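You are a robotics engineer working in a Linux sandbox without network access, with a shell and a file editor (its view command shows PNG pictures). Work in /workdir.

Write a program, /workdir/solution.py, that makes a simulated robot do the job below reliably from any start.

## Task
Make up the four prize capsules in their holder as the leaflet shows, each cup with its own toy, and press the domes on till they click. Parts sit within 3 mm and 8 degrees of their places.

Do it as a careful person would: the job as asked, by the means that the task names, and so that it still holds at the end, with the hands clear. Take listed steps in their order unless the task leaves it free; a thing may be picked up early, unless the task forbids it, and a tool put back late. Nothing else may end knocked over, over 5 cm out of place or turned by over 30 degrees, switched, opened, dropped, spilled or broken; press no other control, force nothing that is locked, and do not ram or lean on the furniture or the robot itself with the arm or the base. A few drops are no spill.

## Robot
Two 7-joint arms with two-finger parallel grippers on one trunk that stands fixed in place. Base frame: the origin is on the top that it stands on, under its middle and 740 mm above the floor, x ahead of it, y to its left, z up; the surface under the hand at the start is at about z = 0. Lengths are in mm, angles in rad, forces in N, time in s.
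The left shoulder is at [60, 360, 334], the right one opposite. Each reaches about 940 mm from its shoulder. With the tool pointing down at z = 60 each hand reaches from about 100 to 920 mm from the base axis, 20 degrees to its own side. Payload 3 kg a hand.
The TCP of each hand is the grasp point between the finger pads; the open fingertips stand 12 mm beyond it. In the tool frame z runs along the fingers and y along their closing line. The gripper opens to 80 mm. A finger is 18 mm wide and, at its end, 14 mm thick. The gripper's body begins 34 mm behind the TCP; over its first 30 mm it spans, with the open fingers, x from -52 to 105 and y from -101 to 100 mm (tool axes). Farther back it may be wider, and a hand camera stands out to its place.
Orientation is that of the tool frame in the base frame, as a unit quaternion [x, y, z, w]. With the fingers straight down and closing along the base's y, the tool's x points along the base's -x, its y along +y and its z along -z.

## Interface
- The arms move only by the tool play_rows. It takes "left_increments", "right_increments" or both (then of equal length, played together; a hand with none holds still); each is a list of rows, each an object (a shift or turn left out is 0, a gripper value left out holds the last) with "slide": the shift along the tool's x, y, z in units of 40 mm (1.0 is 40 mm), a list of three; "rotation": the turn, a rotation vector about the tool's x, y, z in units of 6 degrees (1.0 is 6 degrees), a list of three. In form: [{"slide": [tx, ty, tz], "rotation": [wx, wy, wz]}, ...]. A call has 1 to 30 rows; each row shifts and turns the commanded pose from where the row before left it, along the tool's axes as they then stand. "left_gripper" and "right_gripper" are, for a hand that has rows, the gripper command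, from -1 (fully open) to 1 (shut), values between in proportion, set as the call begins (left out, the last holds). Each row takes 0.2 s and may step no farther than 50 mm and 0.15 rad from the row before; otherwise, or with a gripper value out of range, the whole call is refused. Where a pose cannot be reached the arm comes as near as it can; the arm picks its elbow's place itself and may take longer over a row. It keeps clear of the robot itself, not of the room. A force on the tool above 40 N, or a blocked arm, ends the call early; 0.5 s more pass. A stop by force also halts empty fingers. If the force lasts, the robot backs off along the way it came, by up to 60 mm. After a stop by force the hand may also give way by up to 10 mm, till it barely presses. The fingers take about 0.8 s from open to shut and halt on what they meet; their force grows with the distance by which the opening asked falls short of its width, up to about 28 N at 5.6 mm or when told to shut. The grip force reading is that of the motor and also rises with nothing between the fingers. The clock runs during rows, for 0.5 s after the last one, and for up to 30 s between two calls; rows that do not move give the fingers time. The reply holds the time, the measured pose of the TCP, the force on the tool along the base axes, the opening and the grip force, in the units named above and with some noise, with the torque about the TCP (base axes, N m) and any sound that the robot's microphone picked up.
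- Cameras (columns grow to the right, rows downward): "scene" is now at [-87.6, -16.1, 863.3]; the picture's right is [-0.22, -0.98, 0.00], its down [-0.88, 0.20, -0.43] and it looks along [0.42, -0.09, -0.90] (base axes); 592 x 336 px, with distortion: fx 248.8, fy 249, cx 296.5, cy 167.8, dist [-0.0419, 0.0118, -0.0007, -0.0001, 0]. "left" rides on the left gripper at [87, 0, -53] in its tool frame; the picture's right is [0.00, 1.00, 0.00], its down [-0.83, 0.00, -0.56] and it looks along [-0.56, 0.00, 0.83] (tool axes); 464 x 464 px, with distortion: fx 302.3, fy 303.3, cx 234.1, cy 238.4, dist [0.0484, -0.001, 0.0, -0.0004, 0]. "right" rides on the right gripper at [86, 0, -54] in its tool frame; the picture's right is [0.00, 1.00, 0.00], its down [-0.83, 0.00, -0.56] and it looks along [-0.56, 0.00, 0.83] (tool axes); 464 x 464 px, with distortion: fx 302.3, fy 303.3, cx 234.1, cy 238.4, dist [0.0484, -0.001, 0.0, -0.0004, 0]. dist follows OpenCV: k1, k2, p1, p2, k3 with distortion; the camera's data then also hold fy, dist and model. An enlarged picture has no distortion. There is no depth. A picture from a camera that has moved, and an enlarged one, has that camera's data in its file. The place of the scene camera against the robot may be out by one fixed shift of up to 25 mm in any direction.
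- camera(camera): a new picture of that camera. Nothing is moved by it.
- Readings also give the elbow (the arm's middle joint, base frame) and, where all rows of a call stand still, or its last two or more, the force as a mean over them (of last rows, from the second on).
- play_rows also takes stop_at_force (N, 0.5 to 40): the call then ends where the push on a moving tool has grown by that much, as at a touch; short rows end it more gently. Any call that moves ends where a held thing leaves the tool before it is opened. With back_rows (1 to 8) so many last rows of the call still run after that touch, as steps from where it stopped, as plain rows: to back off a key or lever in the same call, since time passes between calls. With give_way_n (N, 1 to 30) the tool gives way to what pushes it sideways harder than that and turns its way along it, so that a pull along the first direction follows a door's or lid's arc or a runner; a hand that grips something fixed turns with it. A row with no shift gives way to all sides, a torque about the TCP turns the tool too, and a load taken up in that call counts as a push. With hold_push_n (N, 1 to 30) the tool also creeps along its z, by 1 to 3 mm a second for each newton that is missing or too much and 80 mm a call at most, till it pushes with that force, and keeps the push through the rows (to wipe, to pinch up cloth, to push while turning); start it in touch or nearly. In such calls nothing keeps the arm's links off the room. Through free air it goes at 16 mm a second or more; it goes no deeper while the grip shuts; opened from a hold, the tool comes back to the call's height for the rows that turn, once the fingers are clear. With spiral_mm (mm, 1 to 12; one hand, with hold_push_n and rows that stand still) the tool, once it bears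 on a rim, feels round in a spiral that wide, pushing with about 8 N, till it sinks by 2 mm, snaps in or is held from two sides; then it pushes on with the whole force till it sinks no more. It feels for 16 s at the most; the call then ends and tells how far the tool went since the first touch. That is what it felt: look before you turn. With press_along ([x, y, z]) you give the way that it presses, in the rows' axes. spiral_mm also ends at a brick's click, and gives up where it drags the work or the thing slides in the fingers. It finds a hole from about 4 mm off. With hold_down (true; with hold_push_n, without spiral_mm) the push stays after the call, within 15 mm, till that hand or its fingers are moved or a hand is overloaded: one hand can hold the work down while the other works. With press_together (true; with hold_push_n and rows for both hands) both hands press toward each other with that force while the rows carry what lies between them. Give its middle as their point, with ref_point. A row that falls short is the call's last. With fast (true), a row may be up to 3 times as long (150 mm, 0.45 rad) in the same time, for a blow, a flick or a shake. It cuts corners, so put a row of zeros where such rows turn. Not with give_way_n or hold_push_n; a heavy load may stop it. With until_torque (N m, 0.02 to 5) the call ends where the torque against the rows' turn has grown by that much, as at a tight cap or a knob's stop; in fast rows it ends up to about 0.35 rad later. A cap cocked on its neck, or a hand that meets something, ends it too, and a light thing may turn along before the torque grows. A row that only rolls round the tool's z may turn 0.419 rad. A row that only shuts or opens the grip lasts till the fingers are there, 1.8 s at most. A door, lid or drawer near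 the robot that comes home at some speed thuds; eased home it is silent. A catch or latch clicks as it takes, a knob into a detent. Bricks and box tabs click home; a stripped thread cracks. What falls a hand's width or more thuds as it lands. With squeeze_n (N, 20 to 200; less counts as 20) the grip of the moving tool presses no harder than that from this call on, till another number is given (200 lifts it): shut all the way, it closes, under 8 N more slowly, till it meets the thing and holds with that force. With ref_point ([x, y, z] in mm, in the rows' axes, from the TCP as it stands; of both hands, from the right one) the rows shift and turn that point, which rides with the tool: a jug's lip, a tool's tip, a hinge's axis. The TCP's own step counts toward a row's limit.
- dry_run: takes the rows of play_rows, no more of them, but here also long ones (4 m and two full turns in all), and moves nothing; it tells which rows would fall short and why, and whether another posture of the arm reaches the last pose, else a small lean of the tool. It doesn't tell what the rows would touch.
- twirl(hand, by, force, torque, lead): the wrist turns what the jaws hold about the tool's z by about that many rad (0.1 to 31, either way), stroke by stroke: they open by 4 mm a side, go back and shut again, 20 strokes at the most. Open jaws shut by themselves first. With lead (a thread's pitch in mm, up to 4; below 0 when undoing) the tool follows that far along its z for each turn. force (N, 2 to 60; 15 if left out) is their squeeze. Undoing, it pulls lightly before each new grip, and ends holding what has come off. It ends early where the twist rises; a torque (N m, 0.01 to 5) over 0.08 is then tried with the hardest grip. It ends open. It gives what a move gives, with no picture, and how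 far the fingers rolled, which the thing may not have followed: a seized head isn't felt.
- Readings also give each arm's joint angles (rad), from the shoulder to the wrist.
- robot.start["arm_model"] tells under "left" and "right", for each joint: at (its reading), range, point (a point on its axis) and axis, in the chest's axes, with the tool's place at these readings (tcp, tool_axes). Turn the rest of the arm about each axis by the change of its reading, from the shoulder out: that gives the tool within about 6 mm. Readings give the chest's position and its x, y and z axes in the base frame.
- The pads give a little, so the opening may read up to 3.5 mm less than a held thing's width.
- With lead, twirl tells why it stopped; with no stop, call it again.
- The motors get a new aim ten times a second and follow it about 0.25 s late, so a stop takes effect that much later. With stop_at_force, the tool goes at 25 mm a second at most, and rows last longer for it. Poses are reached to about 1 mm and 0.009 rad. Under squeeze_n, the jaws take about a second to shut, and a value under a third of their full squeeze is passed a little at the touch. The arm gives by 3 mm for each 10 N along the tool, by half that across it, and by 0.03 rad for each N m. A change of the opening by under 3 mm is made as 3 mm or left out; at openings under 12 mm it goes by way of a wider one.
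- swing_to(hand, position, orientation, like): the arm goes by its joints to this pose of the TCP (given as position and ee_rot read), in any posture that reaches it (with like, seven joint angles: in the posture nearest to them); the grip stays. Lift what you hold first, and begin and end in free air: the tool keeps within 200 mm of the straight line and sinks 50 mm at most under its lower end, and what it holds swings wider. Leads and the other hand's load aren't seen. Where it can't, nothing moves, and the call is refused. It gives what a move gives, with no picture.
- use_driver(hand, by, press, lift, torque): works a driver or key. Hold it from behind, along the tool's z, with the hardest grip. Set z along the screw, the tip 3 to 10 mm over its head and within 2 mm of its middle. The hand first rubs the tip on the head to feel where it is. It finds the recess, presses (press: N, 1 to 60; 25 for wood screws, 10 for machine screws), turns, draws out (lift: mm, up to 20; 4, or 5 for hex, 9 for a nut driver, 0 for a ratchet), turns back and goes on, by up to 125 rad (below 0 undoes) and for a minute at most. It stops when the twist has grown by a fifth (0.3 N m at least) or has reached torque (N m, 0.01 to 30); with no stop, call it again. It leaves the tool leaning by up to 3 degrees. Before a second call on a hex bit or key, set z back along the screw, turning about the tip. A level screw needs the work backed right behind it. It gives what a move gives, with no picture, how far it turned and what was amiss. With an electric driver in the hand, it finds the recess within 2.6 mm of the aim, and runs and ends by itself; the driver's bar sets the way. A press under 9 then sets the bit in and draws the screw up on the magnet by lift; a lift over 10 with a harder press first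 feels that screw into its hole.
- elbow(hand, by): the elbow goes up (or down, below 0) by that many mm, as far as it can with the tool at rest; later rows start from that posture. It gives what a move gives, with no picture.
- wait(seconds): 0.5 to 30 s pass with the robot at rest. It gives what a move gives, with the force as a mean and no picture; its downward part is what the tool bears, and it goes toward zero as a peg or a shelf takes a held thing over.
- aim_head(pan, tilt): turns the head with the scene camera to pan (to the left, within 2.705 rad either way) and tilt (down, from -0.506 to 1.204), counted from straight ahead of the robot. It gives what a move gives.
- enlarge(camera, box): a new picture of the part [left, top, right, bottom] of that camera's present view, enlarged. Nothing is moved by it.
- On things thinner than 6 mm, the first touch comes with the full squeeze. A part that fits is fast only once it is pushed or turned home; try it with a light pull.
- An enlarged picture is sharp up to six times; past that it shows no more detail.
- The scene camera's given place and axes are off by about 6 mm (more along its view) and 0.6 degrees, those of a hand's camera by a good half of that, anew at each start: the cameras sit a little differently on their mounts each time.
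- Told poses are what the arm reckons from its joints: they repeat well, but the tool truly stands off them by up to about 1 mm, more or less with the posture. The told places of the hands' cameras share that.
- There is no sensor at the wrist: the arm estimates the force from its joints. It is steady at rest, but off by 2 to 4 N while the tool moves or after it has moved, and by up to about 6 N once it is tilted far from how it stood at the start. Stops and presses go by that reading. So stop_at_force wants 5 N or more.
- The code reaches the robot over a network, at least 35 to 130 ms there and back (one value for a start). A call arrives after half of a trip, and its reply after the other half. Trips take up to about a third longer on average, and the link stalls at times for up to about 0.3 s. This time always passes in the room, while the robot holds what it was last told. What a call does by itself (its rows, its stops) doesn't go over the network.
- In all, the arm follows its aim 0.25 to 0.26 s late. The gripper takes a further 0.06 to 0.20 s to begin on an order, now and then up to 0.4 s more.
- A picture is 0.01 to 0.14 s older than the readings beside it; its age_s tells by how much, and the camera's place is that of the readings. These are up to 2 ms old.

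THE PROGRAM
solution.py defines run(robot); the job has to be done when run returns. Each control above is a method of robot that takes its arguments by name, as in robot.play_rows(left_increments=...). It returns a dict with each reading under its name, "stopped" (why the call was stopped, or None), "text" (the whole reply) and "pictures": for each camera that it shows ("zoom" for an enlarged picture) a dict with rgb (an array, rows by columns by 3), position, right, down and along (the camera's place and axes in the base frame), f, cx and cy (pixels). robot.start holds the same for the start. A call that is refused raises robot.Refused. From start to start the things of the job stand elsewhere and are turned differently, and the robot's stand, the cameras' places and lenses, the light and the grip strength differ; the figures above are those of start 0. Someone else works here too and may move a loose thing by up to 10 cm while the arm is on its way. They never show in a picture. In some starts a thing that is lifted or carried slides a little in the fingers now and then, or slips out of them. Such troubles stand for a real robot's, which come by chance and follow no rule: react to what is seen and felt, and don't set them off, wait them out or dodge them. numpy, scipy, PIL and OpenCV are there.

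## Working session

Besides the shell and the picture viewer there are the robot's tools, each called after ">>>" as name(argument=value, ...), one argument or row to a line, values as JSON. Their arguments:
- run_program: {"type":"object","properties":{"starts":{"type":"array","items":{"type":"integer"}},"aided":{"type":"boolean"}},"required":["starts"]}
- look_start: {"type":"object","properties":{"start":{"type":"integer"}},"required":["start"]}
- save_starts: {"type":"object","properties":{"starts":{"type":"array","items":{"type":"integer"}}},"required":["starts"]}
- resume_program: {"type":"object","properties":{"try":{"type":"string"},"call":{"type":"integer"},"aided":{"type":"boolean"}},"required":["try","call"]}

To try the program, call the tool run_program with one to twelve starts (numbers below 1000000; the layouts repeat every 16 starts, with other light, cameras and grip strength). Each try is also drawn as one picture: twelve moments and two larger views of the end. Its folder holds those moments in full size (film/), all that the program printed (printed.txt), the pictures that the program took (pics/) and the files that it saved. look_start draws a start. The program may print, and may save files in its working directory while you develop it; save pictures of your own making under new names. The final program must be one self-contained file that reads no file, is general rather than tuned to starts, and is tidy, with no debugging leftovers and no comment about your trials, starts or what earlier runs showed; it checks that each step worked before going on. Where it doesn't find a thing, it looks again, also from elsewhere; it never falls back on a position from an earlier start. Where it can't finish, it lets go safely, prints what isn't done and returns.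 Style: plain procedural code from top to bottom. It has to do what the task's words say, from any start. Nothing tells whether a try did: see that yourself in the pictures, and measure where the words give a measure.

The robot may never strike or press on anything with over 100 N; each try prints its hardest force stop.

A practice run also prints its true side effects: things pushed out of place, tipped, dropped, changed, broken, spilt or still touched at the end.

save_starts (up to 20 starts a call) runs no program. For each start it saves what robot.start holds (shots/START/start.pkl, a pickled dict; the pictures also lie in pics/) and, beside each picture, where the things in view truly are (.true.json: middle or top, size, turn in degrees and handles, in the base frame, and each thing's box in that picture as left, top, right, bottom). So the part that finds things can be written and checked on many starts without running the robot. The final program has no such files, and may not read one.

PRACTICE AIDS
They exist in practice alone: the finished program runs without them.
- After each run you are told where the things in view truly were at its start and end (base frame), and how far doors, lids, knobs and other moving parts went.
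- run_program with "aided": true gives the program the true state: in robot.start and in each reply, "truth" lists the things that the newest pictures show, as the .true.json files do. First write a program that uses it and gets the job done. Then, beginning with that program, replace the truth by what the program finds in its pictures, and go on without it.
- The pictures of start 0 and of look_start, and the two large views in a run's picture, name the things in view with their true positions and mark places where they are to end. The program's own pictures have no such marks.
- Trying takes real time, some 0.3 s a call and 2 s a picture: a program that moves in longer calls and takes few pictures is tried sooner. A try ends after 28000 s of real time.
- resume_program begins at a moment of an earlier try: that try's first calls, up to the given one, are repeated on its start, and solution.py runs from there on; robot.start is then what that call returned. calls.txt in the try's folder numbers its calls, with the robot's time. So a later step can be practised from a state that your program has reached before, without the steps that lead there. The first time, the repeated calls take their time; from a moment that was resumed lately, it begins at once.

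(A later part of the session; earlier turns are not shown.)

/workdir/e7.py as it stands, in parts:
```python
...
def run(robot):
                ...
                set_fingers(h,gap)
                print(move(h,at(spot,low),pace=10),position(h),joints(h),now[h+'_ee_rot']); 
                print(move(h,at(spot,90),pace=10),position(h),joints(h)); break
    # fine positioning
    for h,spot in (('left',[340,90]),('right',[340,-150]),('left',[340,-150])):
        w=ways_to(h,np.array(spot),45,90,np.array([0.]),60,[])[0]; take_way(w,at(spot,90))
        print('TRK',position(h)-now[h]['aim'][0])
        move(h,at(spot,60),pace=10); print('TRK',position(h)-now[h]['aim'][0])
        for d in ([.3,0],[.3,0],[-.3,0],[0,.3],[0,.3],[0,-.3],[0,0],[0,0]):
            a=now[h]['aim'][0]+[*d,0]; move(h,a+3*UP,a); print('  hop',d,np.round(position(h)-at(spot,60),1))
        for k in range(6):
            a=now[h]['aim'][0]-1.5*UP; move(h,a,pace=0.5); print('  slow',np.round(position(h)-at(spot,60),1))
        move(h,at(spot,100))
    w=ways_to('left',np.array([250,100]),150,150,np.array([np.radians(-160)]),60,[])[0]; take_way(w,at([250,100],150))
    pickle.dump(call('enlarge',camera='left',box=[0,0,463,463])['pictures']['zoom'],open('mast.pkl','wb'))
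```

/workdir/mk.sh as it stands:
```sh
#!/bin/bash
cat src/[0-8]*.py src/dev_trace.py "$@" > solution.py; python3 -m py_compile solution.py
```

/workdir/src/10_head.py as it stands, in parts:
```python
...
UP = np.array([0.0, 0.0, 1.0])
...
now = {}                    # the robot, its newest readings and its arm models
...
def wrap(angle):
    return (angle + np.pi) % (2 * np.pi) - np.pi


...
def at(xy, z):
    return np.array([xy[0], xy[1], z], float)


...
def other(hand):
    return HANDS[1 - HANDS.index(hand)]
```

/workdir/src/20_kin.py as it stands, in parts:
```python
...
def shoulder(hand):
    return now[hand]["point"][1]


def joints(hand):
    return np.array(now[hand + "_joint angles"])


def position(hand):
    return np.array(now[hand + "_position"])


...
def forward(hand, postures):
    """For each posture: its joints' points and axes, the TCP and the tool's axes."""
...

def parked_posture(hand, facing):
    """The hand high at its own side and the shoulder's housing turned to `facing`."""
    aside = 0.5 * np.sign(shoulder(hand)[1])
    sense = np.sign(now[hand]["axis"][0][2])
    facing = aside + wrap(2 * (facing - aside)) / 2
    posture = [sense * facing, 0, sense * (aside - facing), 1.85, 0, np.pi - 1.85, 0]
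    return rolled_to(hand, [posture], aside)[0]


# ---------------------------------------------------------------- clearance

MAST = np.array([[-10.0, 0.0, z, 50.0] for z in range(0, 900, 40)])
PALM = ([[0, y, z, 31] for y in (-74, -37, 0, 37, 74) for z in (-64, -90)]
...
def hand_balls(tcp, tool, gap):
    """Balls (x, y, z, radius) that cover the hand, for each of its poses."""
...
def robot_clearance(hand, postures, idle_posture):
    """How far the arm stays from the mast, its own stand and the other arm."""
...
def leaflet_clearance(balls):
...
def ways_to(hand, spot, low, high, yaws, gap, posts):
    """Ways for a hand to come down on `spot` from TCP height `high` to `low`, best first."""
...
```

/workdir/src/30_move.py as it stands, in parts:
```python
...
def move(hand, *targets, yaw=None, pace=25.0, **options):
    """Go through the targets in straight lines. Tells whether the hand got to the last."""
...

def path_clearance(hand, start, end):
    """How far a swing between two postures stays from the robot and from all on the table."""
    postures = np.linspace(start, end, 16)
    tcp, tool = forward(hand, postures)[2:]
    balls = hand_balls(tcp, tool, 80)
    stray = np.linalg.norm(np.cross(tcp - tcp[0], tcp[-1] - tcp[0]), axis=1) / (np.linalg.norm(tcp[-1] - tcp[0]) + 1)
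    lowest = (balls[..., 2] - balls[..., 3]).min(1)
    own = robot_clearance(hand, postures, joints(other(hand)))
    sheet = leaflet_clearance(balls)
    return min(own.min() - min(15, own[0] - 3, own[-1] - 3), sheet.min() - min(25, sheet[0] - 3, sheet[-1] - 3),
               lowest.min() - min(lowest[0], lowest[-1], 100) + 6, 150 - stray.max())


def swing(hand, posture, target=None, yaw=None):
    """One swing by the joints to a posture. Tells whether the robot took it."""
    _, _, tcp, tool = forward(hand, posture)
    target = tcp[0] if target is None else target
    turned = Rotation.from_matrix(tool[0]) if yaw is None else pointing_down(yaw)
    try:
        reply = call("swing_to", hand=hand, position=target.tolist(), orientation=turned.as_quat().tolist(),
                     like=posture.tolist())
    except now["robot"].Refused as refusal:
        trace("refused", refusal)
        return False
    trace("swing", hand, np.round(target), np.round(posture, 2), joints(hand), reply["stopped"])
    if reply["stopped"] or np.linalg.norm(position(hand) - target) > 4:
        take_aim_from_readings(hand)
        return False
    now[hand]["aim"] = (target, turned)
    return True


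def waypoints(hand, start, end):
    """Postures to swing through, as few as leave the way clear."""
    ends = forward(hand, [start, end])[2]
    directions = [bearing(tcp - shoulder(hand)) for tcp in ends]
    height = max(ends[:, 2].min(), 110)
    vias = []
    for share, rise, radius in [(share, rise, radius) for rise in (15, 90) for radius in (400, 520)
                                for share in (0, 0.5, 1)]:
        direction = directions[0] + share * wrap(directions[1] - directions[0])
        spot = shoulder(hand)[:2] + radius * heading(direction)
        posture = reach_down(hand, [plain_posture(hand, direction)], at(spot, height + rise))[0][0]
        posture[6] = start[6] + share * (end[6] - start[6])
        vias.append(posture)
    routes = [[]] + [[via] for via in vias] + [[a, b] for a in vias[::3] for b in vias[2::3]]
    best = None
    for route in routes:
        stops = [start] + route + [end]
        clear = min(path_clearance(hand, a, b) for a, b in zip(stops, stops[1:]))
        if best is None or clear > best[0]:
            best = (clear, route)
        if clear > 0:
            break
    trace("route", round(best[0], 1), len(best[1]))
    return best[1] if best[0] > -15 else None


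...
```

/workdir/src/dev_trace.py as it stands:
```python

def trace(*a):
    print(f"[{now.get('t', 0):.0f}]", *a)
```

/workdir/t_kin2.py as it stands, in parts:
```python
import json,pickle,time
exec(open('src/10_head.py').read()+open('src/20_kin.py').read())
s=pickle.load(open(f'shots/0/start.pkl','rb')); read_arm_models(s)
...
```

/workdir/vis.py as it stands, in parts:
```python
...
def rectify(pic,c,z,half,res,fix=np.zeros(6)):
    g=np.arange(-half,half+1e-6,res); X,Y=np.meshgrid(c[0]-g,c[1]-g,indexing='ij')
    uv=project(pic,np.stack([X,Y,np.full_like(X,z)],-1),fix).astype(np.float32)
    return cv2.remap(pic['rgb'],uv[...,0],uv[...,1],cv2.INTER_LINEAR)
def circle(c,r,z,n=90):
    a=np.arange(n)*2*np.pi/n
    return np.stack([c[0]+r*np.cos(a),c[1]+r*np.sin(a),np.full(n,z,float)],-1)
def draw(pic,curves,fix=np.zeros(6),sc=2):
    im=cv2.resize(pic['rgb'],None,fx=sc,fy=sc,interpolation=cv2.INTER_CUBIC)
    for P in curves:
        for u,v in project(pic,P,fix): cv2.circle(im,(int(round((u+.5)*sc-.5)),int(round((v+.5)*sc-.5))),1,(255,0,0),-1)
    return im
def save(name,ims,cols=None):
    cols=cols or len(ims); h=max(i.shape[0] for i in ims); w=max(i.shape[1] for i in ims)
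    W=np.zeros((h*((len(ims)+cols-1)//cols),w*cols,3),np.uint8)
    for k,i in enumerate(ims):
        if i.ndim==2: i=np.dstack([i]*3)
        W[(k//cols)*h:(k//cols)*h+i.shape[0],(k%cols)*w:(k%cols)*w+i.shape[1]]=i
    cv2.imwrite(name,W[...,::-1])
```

View /workdir/runs/009_start0/film.png

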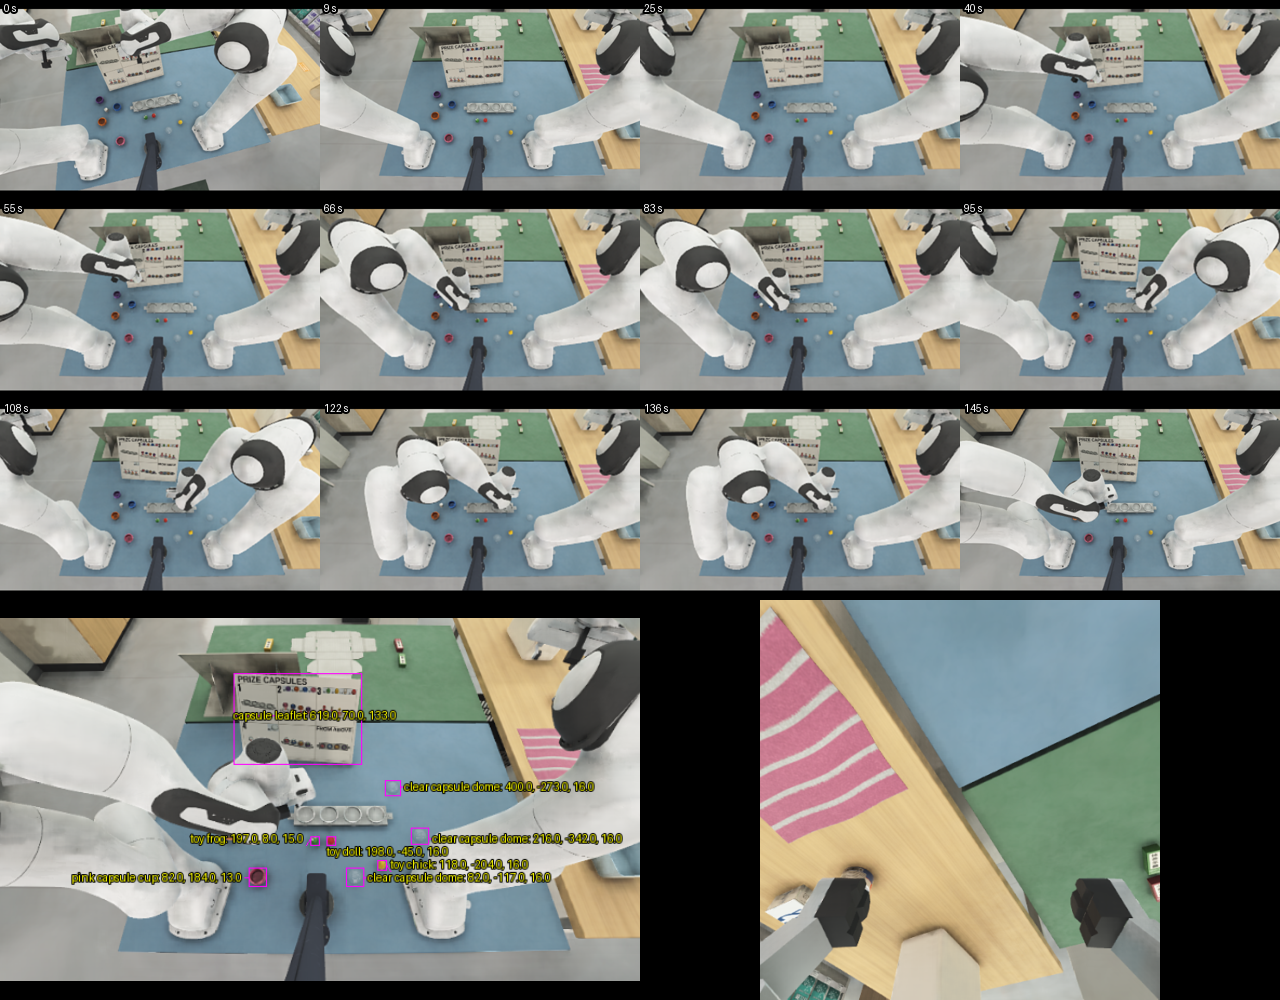

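```bash
cd /workdir; python3 -c "
from vis import *
p=pickle.load(open('runs/009_start0/mast.pkl','rb'))
C=[]
for z in (0,50,100): C.append(circle([-10,0],50,z,40))
C.append(circle([60,-360],80,0,40));C.append(circle([60,-360],62,140,40))
save('pics/m.png',[draw(p,C,sc=2),rectify(p,[0,0],0,230,0.5)])
"
```

```text
(no output)
```

View /workdir/pics/m.png

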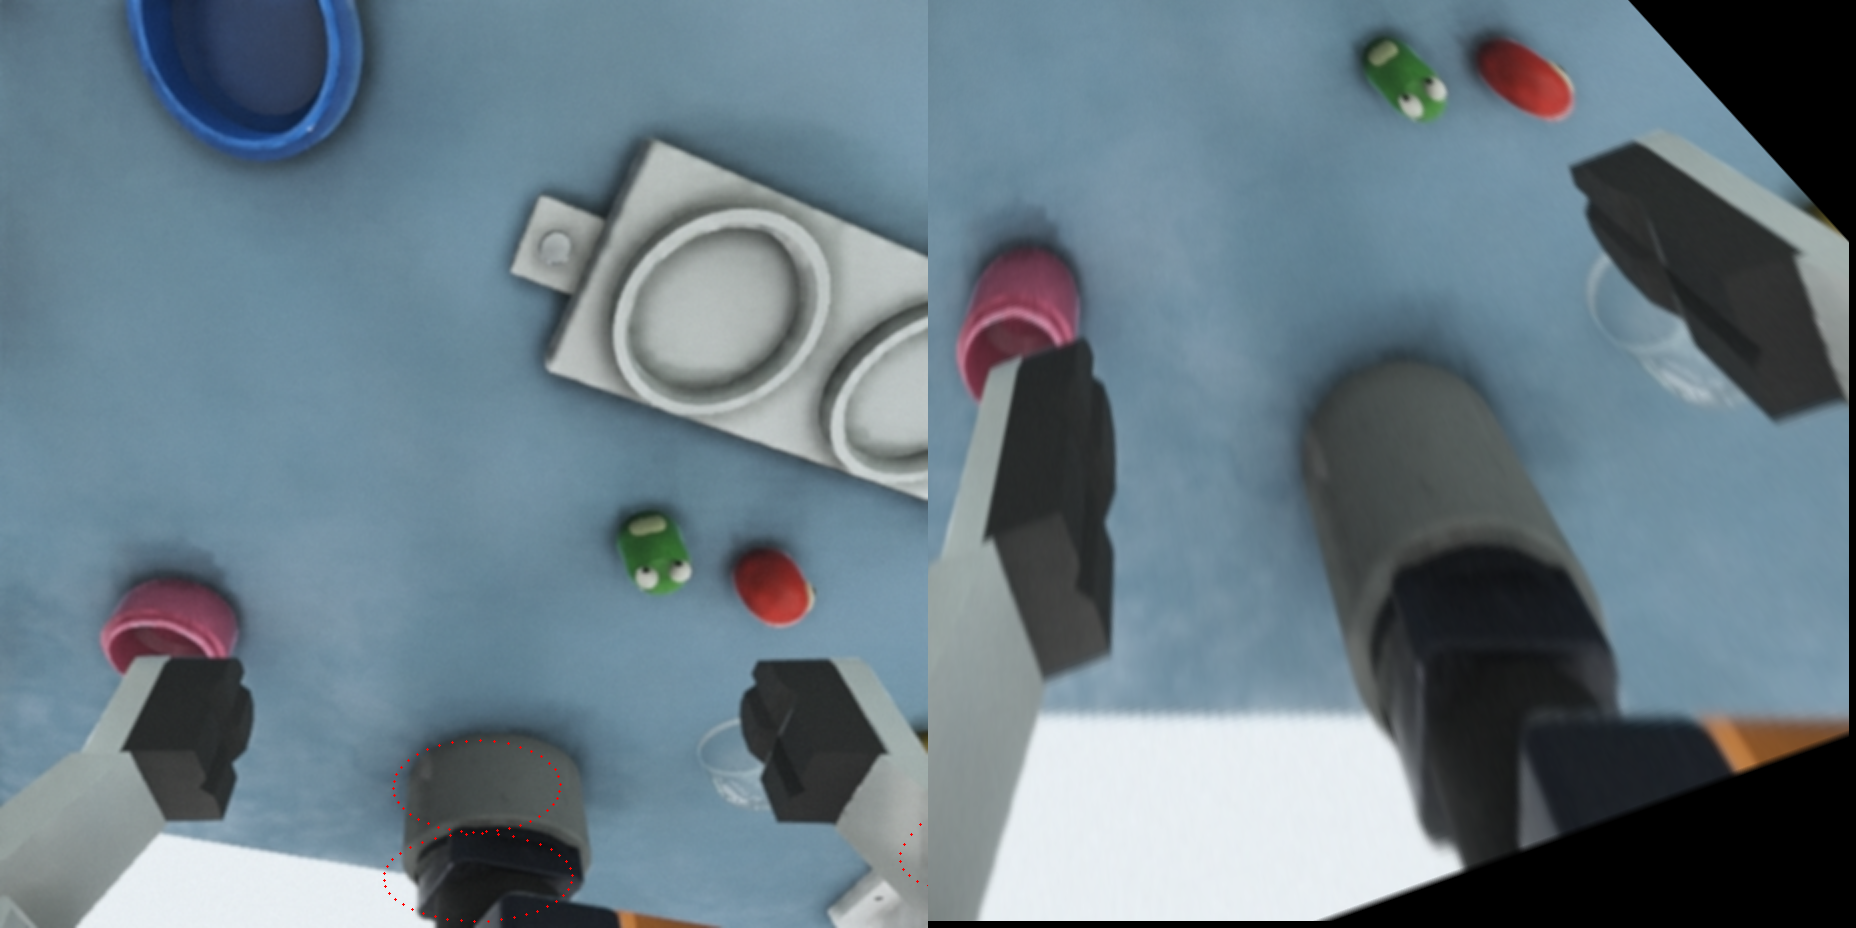

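```bash
cd /workdir; python3 - <<'E'
import re
s=open('src/20_kin.py').read()
a=s.index('def parked_posture'); b=s.index('# ---------------------------------------------------------------- clearance')
s=s[:a]+'''def parked_posture(hand, facing):
    """The hand high at its own side, and the shoulder leaning away from `facing`, narrow side on."""
    aside = 0.45 * np.sign(shoulder(hand)[1])
    sense = np.sign(now[hand]["axis"][0][2])
    turn = wrap(aside - facing)
    return np.array([sense * facing, -0.25, sense * turn, 1.85 + 0.25 * np.cos(turn), 0, 1.29, 0])


'''+s[b:]
s=s.replace('MAST = np.array([[-10.0, 0.0, z, 50.0] for z in range(0, 900, 40)])','MAST = np.vstack([[[0, 0, 0, 52], [0, 0, 35, 52]], np.linspace([20, 0, 100, 42], [-110, 0, 860, 42], 20)])')
open('src/20_kin.py','w').write(s)
s=open('src/30_move.py').read()
a=s.index('def path_clearance'); b=s.index('def swing(')
s=s[:a]+'''def clearances(hand, postures):
    """For each posture: the gap to the robot, the gap to the leaflet and the hand's height."""
    balls = hand_balls(*forward(hand, postures)[2:], 80)
    return np.column_stack([robot_clearance(hand, postures, joints(other(hand))), leaflet_clearance(balls),
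                            (balls[..., 2] - balls[..., 3]).min(1)])


def swing_margin(hand, start, end, needed):
    """By how much a swing between two postures beats the needed clearances and stays near its chord."""
    postures = np.linspace(start, end, 16)
    tcp = forward(hand, postures)[2]
    stray = np.linalg.norm(tcp - np.linspace(tcp[0], tcp[-1], 16), axis=1).max()
    return min((clearances(hand, postures) - needed).min(), 160 - stray)


'''+s[b:]
s=s.replace('''    best = None
    for route in routes:''','''    needed = np.minimum(clearances(hand, np.array([start, end])).min(0) - [5, 3, 6], [15, 30, 90])
    best = None
    for route in routes:''').replace('path_clearance(hand, a, b)','swing_margin(hand, a, b, needed)').replace('best[0] > -15','best[0] > -8')
open('src/30_move.py','w').write(s)
s=open('e7.py').read()
a=s.index('        for d in ([.3,0]'); b=s.index("        move(h,at(spot,100))")
s=s[:a]+'''        for off in ([4,4,4],[-2,2,6]):
          out=[]
          for d in ([0,0],[0,0],[.3,0],[.6,0],[.3,0],[0,0],[0,.3],[0,.6],[0,.3],[0,0]):
            a=at(spot,60)+[*d,0]; move(h,a+off,a); out.append(np.round(position(h)-a,1).tolist())
          print('  hop',off,out)
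        out=[]
        for k in range(4):
            a=at(spot,66); move(h,a+[4,4,4],a); p=position(h); move(h,a-4*UP,pace=4); out.append(np.round(position(h)-p,1).tolist())
            move(h,a+[4,4,4],a); p=position(h); move(h,a-4*UP,pace=1); out.append(np.round(position(h)-p,1).tolist())
        print('  down',out)
'''+s[b:]
s=s[:s.index("    w=ways_to('left',np.array([250,100])")]
open('e7.py','w').write(s)
E
./mk.sh e7.py
```

```text
(no output)
```

>>> run_program(
  starts=[0],
  aided=true,
)

```text
start 0: the program ran to its end; ended at 185 s after 135 calls; force stops 0; side effects: none; picture: runs/010_start0/film.png
truly, at the start (base frame, mm): pink capsule cup middle [82.0, 184.0, 13.0], turned 34.0 degrees; toy doll middle [198.0, -45.0, 16.0], turned 23.0 degrees; blue capsule cup middle [312.0, 185.0, 13.0], turned 163.0 degrees; toy cat middle [306.0, 258.0, 18.0], turned 11.0 degrees; orange capsule cup middle [229.0, 289.0, 13.0], turned -108.0 degrees; toy chick middle [118.0, -204.0, 16.0], turned 118.0 degrees; purple capsule cup middle [391.0, 300.0, 13.0], turned -136.0 degrees; toy frog middle [197.0, 8.0, 15.0], turned 126.0 degrees; clear capsule dome middle [216.0, -342.0, 16.0], turned 37.0 degrees; clear capsule dome middle [400.0, -273.0, 16.0], turned 149.0 degrees; clear capsule dome middle [82.0, -117.0, 16.0], turned 34.0 degrees; clear capsule dome middle [193.0, -434.0, 16.0], turned -82.0 degrees; capsule leaflet middle [575.0, 34.0, 133.0], turned -83.0 degrees; gift box leaflet middle [851.0, 280.0, 133.0], turned 90.0 degrees
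truly, at the end (base frame, mm): pink capsule cup middle [82.0, 184.0, 13.0], turned 34.0 degrees; toy doll middle [198.0, -45.0, 16.0], turned 23.0 degrees; blue capsule cup middle [312.0, 185.0, 13.0], turned 163.0 degrees; toy cat middle [306.0, 258.0, 18.0], turned 11.0 degrees; orange capsule cup middle [229.0, 289.0, 13.0], turned -108.0 degrees; toy chick middle [118.0, -204.0, 16.0], turned 118.0 degrees; purple capsule cup middle [391.0, 300.0, 13.0], turned -136.0 degrees; toy frog middle [197.0, 8.0, 15.0], turned 126.0 degrees; clear capsule dome middle [216.0, -342.0, 16.0], turned 37.0 degrees; clear capsule dome middle [400.0, -273.0, 16.0], turned 149.0 degrees; clear capsule dome middle [82.0, -117.0, 16.0], turned 34.0 degrees; clear capsule dome middle [193.0, -434.0, 16.0], turned -82.0 degrees; capsule leaflet middle [575.0, 34.0, 133.0], turned -83.0 degrees
, 0.1, 0.0], [0.2, -0.1, 0.0], [0.3, 0.1, -0.4], [0.1, 0.5, 0.3], [-0.2, 0.4, -0.1]]
  hop [-2, 2, 6] [[-0.2, 0.4, 0.4], [-0.1, 0.2, -0.2], [0.0, 0.0, -0.3], [0.3, 0.1, 0.5], [-0.4, -0.2, 0.2], [-0.3, -0.1, 0.5], [0.2, 0.2, 0.0], [0.0, 0.0, 0.3], [0.4, -0.1, -0.1], [-0.4, 0.6, -0.3]]
  down [[-0.1, -0.1, -3.6], [-0.3, 0.3, -4.8], [0.1, 0.0, -4.3], [0.1, 0.2, -3.8], [0.1, -0.1, -4.1], [-0.1, -0.8, -4.2], [0.2, 0.0, -4.0], [0.0, -0.2, -3.9]]
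[80] route 6.0 1
[82] swing left [348.  83. 200.] [ 0.77 -0.22 -0.    2.7   0.    0.66  0.76] [ 0.737 -0.218  0.033  2.702  0.01   0.661  0.757] None
[85] swing left [554. 621. 415.] [ 1.07 -0.25 -1.52  1.86  0.    1.29  0.  ] [ 1.075 -0.246 -1.527  1.859  0.007  1.295 -0.003] None
[85] route 6.0 0
[88] swing right [ 340. -150.   90.] [0.64 0.02 0.   2.88 0.   0.25 0.64] [ 0.782  0.016 -0.136  2.875  0.012  0.253  0.635] None
TRK [0.7 0.  0.3]
TRK [ 0.4 -0.1 -0.2]
  hop [4, 4, 4] [[0.7, 0.1, 0.1], [0.6, 0.5, 0.4], [0.3, 0.4, 0.3], [0.5, 0.0, 0.3], [0.7, -0.3, 0.3], [0.6, -0.1, 0.0], [0.7, -0.2, 0.2], [0.6, -0.5, 0.2], [0.7, 0.1, 0.5], [0.2, -0.2, 0.4]]
  hop [-2, 2, 6] [[0.3, 0.3, 0.5], [0.3, -0.9, 0.7], [0.3, 0.1, 0.5], [0.0, 0.1, 0.7], [0.2, -0.2, 0.4], [0.3, 0.1, 0.0], [0.6, -0.5, 0.3], [0.4, 0.1, 0.7], [-0.1, 0.1, 0.6], [0.2, -0.3, 0.6]]
  down [[0.2, 0.1, -3.9], [0.0, 0.0, -3.2], [-0.2, 0.2, -4.6], [0.3, -0.4, -3.1], [-1.1, 0.1, -3.9], [0.0, 0.3, -3.4], [0.2, -0.1, -4.5], [-0.1, -0.1, -4.6]]
[132] route 6.0 0
[135] swing right [ 528. -600.  423.] [ 0.64 -0.25 -1.09  1.96  0.    1.29  0.  ] [ 0.599 -0.223 -1.059  1.958  0.026  1.295 -0.017] None
[135] route 5.1 1
[138] swing left [443. 245. 200.] [ 0.29 -0.22 -0.    2.7   0.    0.66  0.53] [ 0.279 -0.223  0.012  2.707  0.005  0.651  0.532] None
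[140] swing left [ 340. -150.   90.] [1.07 0.48 0.   2.1  0.   0.57 1.07] [ 1.059  0.478  0.01   2.096 -0.016  0.571  1.086] None
TRK [-0.1 -0.2 -0.5]
TRK [ 0.1 -0.4 -0.3]
  hop [4, 4, 4] [[0.3, -0.1, -0.2], [-0.4, 0.0, -0.1], [0.0, 0.2, 0.5], [-0.4, 0.0, 0.2], [-0.2, -0.2, 0.0], [0.4, -0.1, -0.3], [-0.1, 0.1, -0.3], [0.1, 0.3, 0.1], [-0.3, -0.3, -0.3], [-0.3, -0.4, 0.4]]
  hop [-2, 2, 6] [[-0.1, -0.1, -0.1], [-0.6, -0.2, 0.3], [0.4, -0.4, -0.2], [-0.6, -0.3, 0.4], [0.0, 0.0, -0.1], [-0.4, 0.4, 0.2], [-0.2, 0.0, -0.2], [0.1, 0.0, 0.5], [0.2, 0.4, 0.4], [-0.4, -0.1, -0.3]]
  down [[0.2, 0.3, -4.4], [-0.1, 0.3, -4.5], [0.0, 0.1, -4.0], [-0.3, -0.1, -4.0], [-0.1, 0.0, -4.5], [0.2, -0.4, -3.4], [0.1, 0.1, -3.4], [0.2, 0.0, -3.6]]
```

```bash
cd /workdir; grep -v "hop\|TRK\|down" runs/010_start0/printed.txt | head -80; ls; ls src runs
```

```text
[4] route 83.2 0
[6] swing left [514. 590. 425.] [ 0.38 -0.25 -0.83  2.02  0.    1.29  0.  ] [ 3.770e-01 -2.480e-01 -8.290e-01  2.016e+00  2.000e-03  1.292e+00
 -2.000e-03] None
[6] route 78.4 0
[9] swing right [ 514. -589.  426.] [ 0.38 -0.25 -0.83  2.02  0.    1.29  0.  ] [ 0.372 -0.244 -0.82   2.016  0.003  1.292 -0.003] None
 334.0]
chest axes: [[1.0, 0.0, 0.0], [0.0, 1.0, 0.0], [0.0, 0.0, 1.0]]
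head pan, tilt: [0.002, 1.1]
## pink capsule cup [ 82. 184.] 113
[10] route 152.9 0
[13] swing left [579. 637. 406.] [ 1.45 -0.25 -1.9   1.77  0.    1.29  0.  ] [ 1.395 -0.284 -1.827  1.775 -0.04   1.285  0.026] None
[13] route -49.6 1
no way
[13] route -47.3 1
no way
[13] route -44.8 1
no way
[13] route -42.7 1
no way
[13] route -51.7 1
no way
[13] route -45.4 1
no way
## toy doll [198. -45.] 225
## blue capsule cup [312. 185.] 207
## toy cat [306. 258.] 184
## orange capsule cup [229. 289.] 144
## toy chick [ 118. -204.] 95
## purple capsule cup [391. 300.] 181
## toy frog [197.   8.] 227
## clear capsule dome [ 216. -342.] 31
[13] route 3.3 1
[19] swing left [423. 193. 200.] [ 0.43 -0.22 -0.    2.7   0.    0.66 -0.47] [ 4.380e-01 -2.220e-01 -5.000e-03  2.707e+00 -2.000e-03  6.540e-01
 -4.660e-01] None
[22] swing left [ 216. -342.   90.] [ 0.89  0.94  0.6   1.44 -0.6   0.95 -0.96] [ 0.894  0.941  0.606  1.44  -0.599  0.949 -0.962] None
DRY left 2.4 22 every row is in reach
True [ 215.7 -341.7   13.2] [ 0.939  1.079  0.543  1.382 -0.642  0.859 -0.948] [0.966, 0.258, -0.001, 0.0]
True [ 215.5 -341.8   89.7] [ 0.897  0.939  0.599  1.442 -0.592  0.944 -0.963]
## clear capsule dome [ 400. -273.] 208
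## clear capsule dome [  82. -117.] 48
[29] route -22.3 0
no way
[29] route -37.3 0
no way
[29] route -33.6 0
no way
[29] route -31.5 0
no way
[29] route -27.1 0
no way
[29] route -22.4 0
no way
## clear capsule dome [ 193. -434.] 0
[29] route 6.0 1
[34] swing left [255.  11. 125.] [ 1.06 -0.   -0.    2.73  0.    0.41 -0.1 ] [ 0.972 -0.003  0.087  2.73   0.     0.417 -0.098] None
[36] swing left [340.  90.  90.] [0.77 0.09 0.   2.76 0.   0.29 0.77] [ 0.84   0.094 -0.068  2.759  0.03   0.284  0.745] None
[80] route 6.0 1
[82] swing left [348.  83. 200.] [ 0.77 -0.22 -0.    2.7   0.    0.66  0.76] [ 0.737 -0.218  0.033  2.702  0.01   0.661  0.757] None
[85] swing left [554. 621. 415.] [ 1.07 -0.25 -1.52  1.86  0.    1.29  0.  ] [ 1.075 -0.246 -1.527  1.859  0.007  1.295 -0.003] None
[85] route 6.0 0
[88] swing right [ 340. -150.   90.] [0.64 0.02 0.   2.88 0.   0.25 0.64] [ 0.782  0.016 -0.136  2.875  0.012  0.253  0.635] None
[132] route 6.0 0
[135] swing right [ 528. -600.  423.] [ 0.64 -0.25 -1.09  1.96  0.    1.29  0.  ] [ 0.599 -0.223 -1.059  1.958  0.026  1.295 -0.017] None
[135] route 5.1 1
[138] swing left [443. 245. 200.] [ 0.29 -0.22 -0.    2.7   0.    0.66  0.53] [ 0.279 -0.223  0.012  2.707  0.005  0.651  0.532] None
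[140] swing left [ 340. -150.   90.] [1.07 0.48 0.   2.1  0.   0.57 1.07] [ 1.059  0.478  0.01   2.096 -0.016  0.571  1.086] None
__pycache__
ba.py
build.sh
devlib.py
e2.py
e3.py
e4.py
e5.py
e6.py
e7.py
fix_left.npy
fix_right.npy
mk.sh
mont.py
pics
prof.py
prof2.py
prof3.py
runs
shots
solution.py
src
start0
t_kin.py
t_kin2.py
tab.py
vis.py
runs:
002_start14
003_start14
004_start14
005_start14
006_start14
007_start14
008_start14
009_start0
010_start0

src:
10_head.py
20_kin.py
30_move.py
dev_trace.py
```

```bash
cd /workdir; cat src/10_head.py src/20_kin.py
```

```text
"""Make up four prize capsules in their holder as the leaflet shows.

The head camera finds the parts and reads the leaflet. Each hand's camera is calibrated on the
holder and then measures every part before the grip, in the grip and in its place.
Lengths are in mm and angles in rad, in the base frame unless a name says otherwise.
"""
import cv2
import numpy as np
from scipy import ndimage
from scipy.optimize import least_squares
from scipy.spatial.transform import Rotation

HANDS = ("left", "right")
UP = np.array([0.0, 0.0, 1.0])
TIP = 12.0                  # the fingertips stand this far beyond the TCP

now = {}                    # the robot, its newest readings and its arm models
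world = {}                  # what has been found: holder, leaflet, parts, camera corrections


class Stuck(Exception):
    """A step can't be done."""


def wrap(angle):
    return (angle + np.pi) % (2 * np.pi) - np.pi


def heading(angle):
    return np.array([np.cos(angle), np.sin(angle)])


def bearing(vector):
    return np.arctan2(vector[1], vector[0])


def at(xy, z):
    return np.array([xy[0], xy[1], z], float)


def apart(a, b):
    """Distance of two points as seen from above."""
    return float(np.hypot(a[0] - b[0], a[1] - b[1]))


def other(hand):
    return HANDS[1 - HANDS.index(hand)]


# ---------------------------------------------------------------- the arms' geometry

def pointing_down(yaw):
    """Tool orientation with the fingers down and the hand's camera looking along `yaw`."""
    return Rotation.from_euler("z", yaw) * Rotation.from_euler("y", np.pi)


def read_arm_models(start):
    chest, axes = np.array(start["chest position"]), np.array(start["chest axes"])
    for hand in HANDS:
        model = start["arm_model"][hand]
        now[hand] = {"at": np.array(model["at"]), "range": np.array(model["range"]),
                     "point": chest + np.array(model["point"]) @ axes,
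                     "axis": np.array(model["axis"]) @ axes,
                     "tcp": chest + np.array(model["tcp"]) @ axes,
                     "tool": (np.array(model["tool_axes"]) @ axes).T}


def shoulder(hand):
    return now[hand]["point"][1]


def joints(hand):
    return np.array(now[hand + "_joint angles"])


def position(hand):
    return np.array(now[hand + "_position"])


def orientation(hand):
    return Rotation.from_quat(now[hand + "_ee_rot"])


def yaw_of(hand):
    return bearing(-orientation(hand).as_matrix()[:, 0])


def forward(hand, postures):
    """For each posture: its joints' points and axes, the TCP and the tool's axes."""
    arm, postures = now[hand], np.atleast_2d(postures)
    turn, shift = np.tile(np.eye(3), (len(postures), 1, 1)), np.zeros((len(postures), 3))
    points, axes = [], []
    for point, axis, angles in zip(arm["point"], arm["axis"], (postures - arm["at"]).T):
        points.append(turn @ point + shift)
        axes.append(turn @ axis)
        turn = turn @ Rotation.from_rotvec(angles[:, None] * axis).as_matrix()
        shift = points[-1] - turn @ point
    return np.stack(points, 1), np.stack(axes, 1), turn @ arm["tcp"] + shift, turn @ arm["tool"]


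def reach_down(hand, seeds, target):
    """Bend each seed, its forearm roll kept, till the tool points down at `target`."""
    postures, free = np.array(seeds, float), [0, 1, 2, 3, 5]
    for _ in range(30):
        points, axes, tcp, tool = forward(hand, postures)
        error = np.hstack([target - tcp, -300 * tool[:, :2, 2]])
        slope = np.concatenate([np.cross(axes, tcp[:, None] - points),
                                300 * np.cross(axes, tool[:, None, :, 2])[..., :2]], 2)[:, free]
        normal = slope @ slope.transpose(0, 2, 1) + 100 * np.eye(5)
        step = np.linalg.solve(normal, slope @ error[..., None])[..., 0]
        postures[:, free] += step / np.maximum(1, np.abs(step).max(1) / 0.3)[:, None]
    return postures, (np.linalg.norm(error, axis=1) < 1.5) & (tool[:, 2, 2] < 0)


def rolled_to(hand, postures, yaws):
    """The postures with the last joint set so that the hand has these yaws."""
    postures = np.array(postures, float)
    _, axes, _, tool = forward(hand, postures)
    turn = (yaws - bearing(-tool[:, :, 0].T)) * np.sign(axes[:, 6, 2])
    middle = now[hand]["range"][6].mean()
    postures[:, 6] = middle + wrap(postures[:, 6] + turn - middle)
    return postures


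def joint_margin(hand, postures):
    limits = now[hand]["range"]
    return np.minimum(postures - limits[:, 0], limits[:, 1] - postures)


def plain_posture(hand, direction):
    """Elbow up and wrist straight, with the arm turned to `direction`."""
    return np.array([direction * np.sign(now[hand]["axis"][0][2]), 0.2, 0, 2.3, 0, 0.64, 0])


def parked_posture(hand, facing):
    """The hand high at its own side, and the shoulder leaning away from `facing`, narrow side on."""
    aside = 0.45 * np.sign(shoulder(hand)[1])
    sense = np.sign(now[hand]["axis"][0][2])
    turn = wrap(aside - facing)
    return np.array([sense * facing, -0.25, sense * turn, 1.85 + 0.25 * np.cos(turn), 0, 1.29, 0])


# ---------------------------------------------------------------- clearance

MAST = np.vstack([[[0, 0, 0, 52], [0, 0, 35, 52]], np.linspace([20, 0, 100, 42], [-110, 0, 860, 42], 20)])
PALM = ([[0, y, z, 31] for y in (-74, -37, 0, 37, 74) for z in (-64, -90)]
        + [[-32, 0, -66, 26], [87, 0, -56, 24], [55, 0, -80, 18], [0, 0, -135, 45]])


def hand_balls(tcp, tool, gap):
    """Balls (x, y, z, radius) that cover the hand, for each of its poses."""
    fingers = [[x, side * (gap / 2 + out), z, radius] for side in (-1, 1)
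               for x, out, z, radius in ((-3, 7, 4, 8), (3, 7, 4, 8), (0, 15, -18, 14))]
    balls = np.array(fingers + PALM, float)
    middles = tcp[:, None] + balls[:, :3] @ tool.transpose(0, 2, 1)
    return np.concatenate([middles, np.broadcast_to(balls[:, 3:], (len(tcp), len(balls), 1))], 2)


def arm_balls(hand, postures):
    """Balls that cover the arm's stand, its upper arm and its forearm, for each posture."""
    points, axes, tcp, tool = forward(hand, postures)
    top, elbow, wrist = points[:, 1], points[:, 3], points[:, 5]
    foot, back = top * [1, 1, 0], tcp - 245 * tool[:, :, 2]
    stand = [(foot + 40 * UP, foot + 100 * UP, 80), (foot + 150 * UP, top, 62),
             (top - 72 * axes[:, 1], top + 72 * axes[:, 1], 58)]
    upper = [(top, points[:, 2], 60), (elbow - 58 * axes[:, 3], elbow + 58 * axes[:, 3], 55)]
    lower = [(elbow, wrist, 58), (wrist - 55 * axes[:, 5], wrist + 55 * axes[:, 5], 48),
             (back, tcp - 160 * tool[:, :, 2], 46)]

    def strung(rods):
        return np.stack([np.column_stack([a + share * (b - a), np.full(len(a), radius)])
                         for a, b, radius in rods for share in np.linspace(0, 1, 5)], 1)

    return strung(stand), strung(upper), strung(lower)


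def between(balls, others):
    """The least gap between two sets of balls, for each pose."""
    middles = np.linalg.norm(balls[:, :, None, :3] - others[:, None, :, :3], axis=3)
    return (middles - balls[:, :, None, 3] - others[:, None, :, 3]).min((1, 2))


def robot_clearance(hand, postures, idle_posture):
    """How far the arm stays from the mast, its own stand and the other arm."""
    stand, upper, lower = arm_balls(hand, postures)
    palm = hand_balls(*forward(hand, postures)[2:], 80)
    idle = np.concatenate([*arm_balls(other(hand), idle_posture), MAST[None],
                           hand_balls(*forward(other(hand), idle_posture)[2:], 80)], 1)
    return np.minimum(between(np.concatenate([upper, lower, palm], 1), idle),
                      between(np.concatenate([lower[:, 3:], palm], 1), stand))


def leaflet_clearance(balls):
    if "leaflet" not in world:
        return np.full(len(balls), np.inf)
    foot, across, upward = world["leaflet"]
    offset = balls[..., :3] - foot
    outside = np.maximum.reduce([offset @ np.cross(across, upward), offset[..., 2] - SHEET[1] * upward[2],
                                 np.abs(offset @ across) - SHEET[0] / 2])
    return (outside - balls[..., 3]).min(1)


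def post_clearance(balls, posts):
    """How far the balls stay from upright cylinders (x, y, radius, height)."""
    if not len(posts):
        return np.full(len(balls), np.inf)
    posts = np.array(posts, float)
    beside = np.linalg.norm(balls[:, :, None, :2] - posts[:, :2], axis=3) - posts[:, 2]
    above = balls[:, :, None, 2] - posts[:, 3]
    return (np.hypot(np.maximum(beside, 0), np.maximum(above, 0)) - balls[:, :, None, 3]).min((1, 2))


def ways_to(hand, spot, low, high, yaws, gap, posts):
    """Ways for a hand to come down on `spot` from TCP height `high` to `low`, best first."""
    direction = bearing(spot - shoulder(hand)[:2])
    seeds = [plain_posture(hand, direction) + [-swivel, 0, swivel, 0, roll, 0, 0]
             for roll in (0, -0.6, 0.6, -1.2, 1.2, -1.7, 1.7, -2.1, 2.1, -2.5, 2.5, -2.75, 2.75)
             for swivel in (0, -0.7, 0.7)]
    tops, top_ok = reach_down(hand, seeds, at(spot, high))
    bottoms, bottom_ok = reach_down(hand, tops, at(spot, low))
    margin = np.minimum(joint_margin(hand, tops), joint_margin(hand, bottoms))[:, :6].min(1)
    elbow = np.minimum(forward(hand, tops)[0][:, 3, 2], forward(hand, bottoms)[0][:, 3, 2])
    cost = (np.abs(tops[:, 4]) + 0.3 * np.abs(tops[:, 2]) + 2 * np.abs(tops - bottoms).max(1)
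            + 12 * np.maximum(0, 0.2 - margin) + 3 * np.maximum(0, 0.2 - tops[:, 5])
            + 2 * np.maximum(0, 1.1 - tops[:, 3]))
    usable = np.flatnonzero(top_ok & bottom_ok & (margin > 0.03) & (elbow > 350))
    kept = []
    for index in usable[np.argsort(cost[usable])]:
        if len(kept) < 6 and all(np.abs(tops[index] - tops[k]).max() > 0.2 for k in kept):
            kept.append(index)
    facing = bearing(spot - shoulder(other(hand))[:2])
    idle = parked_posture(other(hand), facing)
    ways = []
    for index in kept:
        top, bottom = (rolled_to(hand, np.tile(q[index], (len(yaws), 1)), yaws) for q in (tops, bottoms))
        roll = np.minimum(joint_margin(hand, top), joint_margin(hand, bottom))[:, 6]
        own = np.minimum(robot_clearance(hand, top, idle), robot_clearance(hand, bottom, idle))
        balls = hand_balls(*forward(hand, bottom)[2:], gap)
        sheet, things = leaflet_clearance(balls), post_clearance(balls, posts)
        total = (cost[index] + 3 * np.maximum(0, 0.6 - roll) + 0.06 * np.maximum(0, 45 - own)
                 + 0.05 * np.maximum(0, 40 - sheet) + 0.25 * np.maximum(0, 10 - things))
        fits = (roll > 0.15) & (np.abs(top[:, 6] - bottom[:, 6]) < 2) & (own > -10) & (sheet > 5) & (things > 0)
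        ways += [{"hand": hand, "yaw": yaws[k], "posture": top[k], "facing": facing, "cost": total[k],
                  "own": own[k], "things": things[k]} for k in np.flatnonzero(fits)]
    return sorted(ways, key=lambda way: way["cost"])
```

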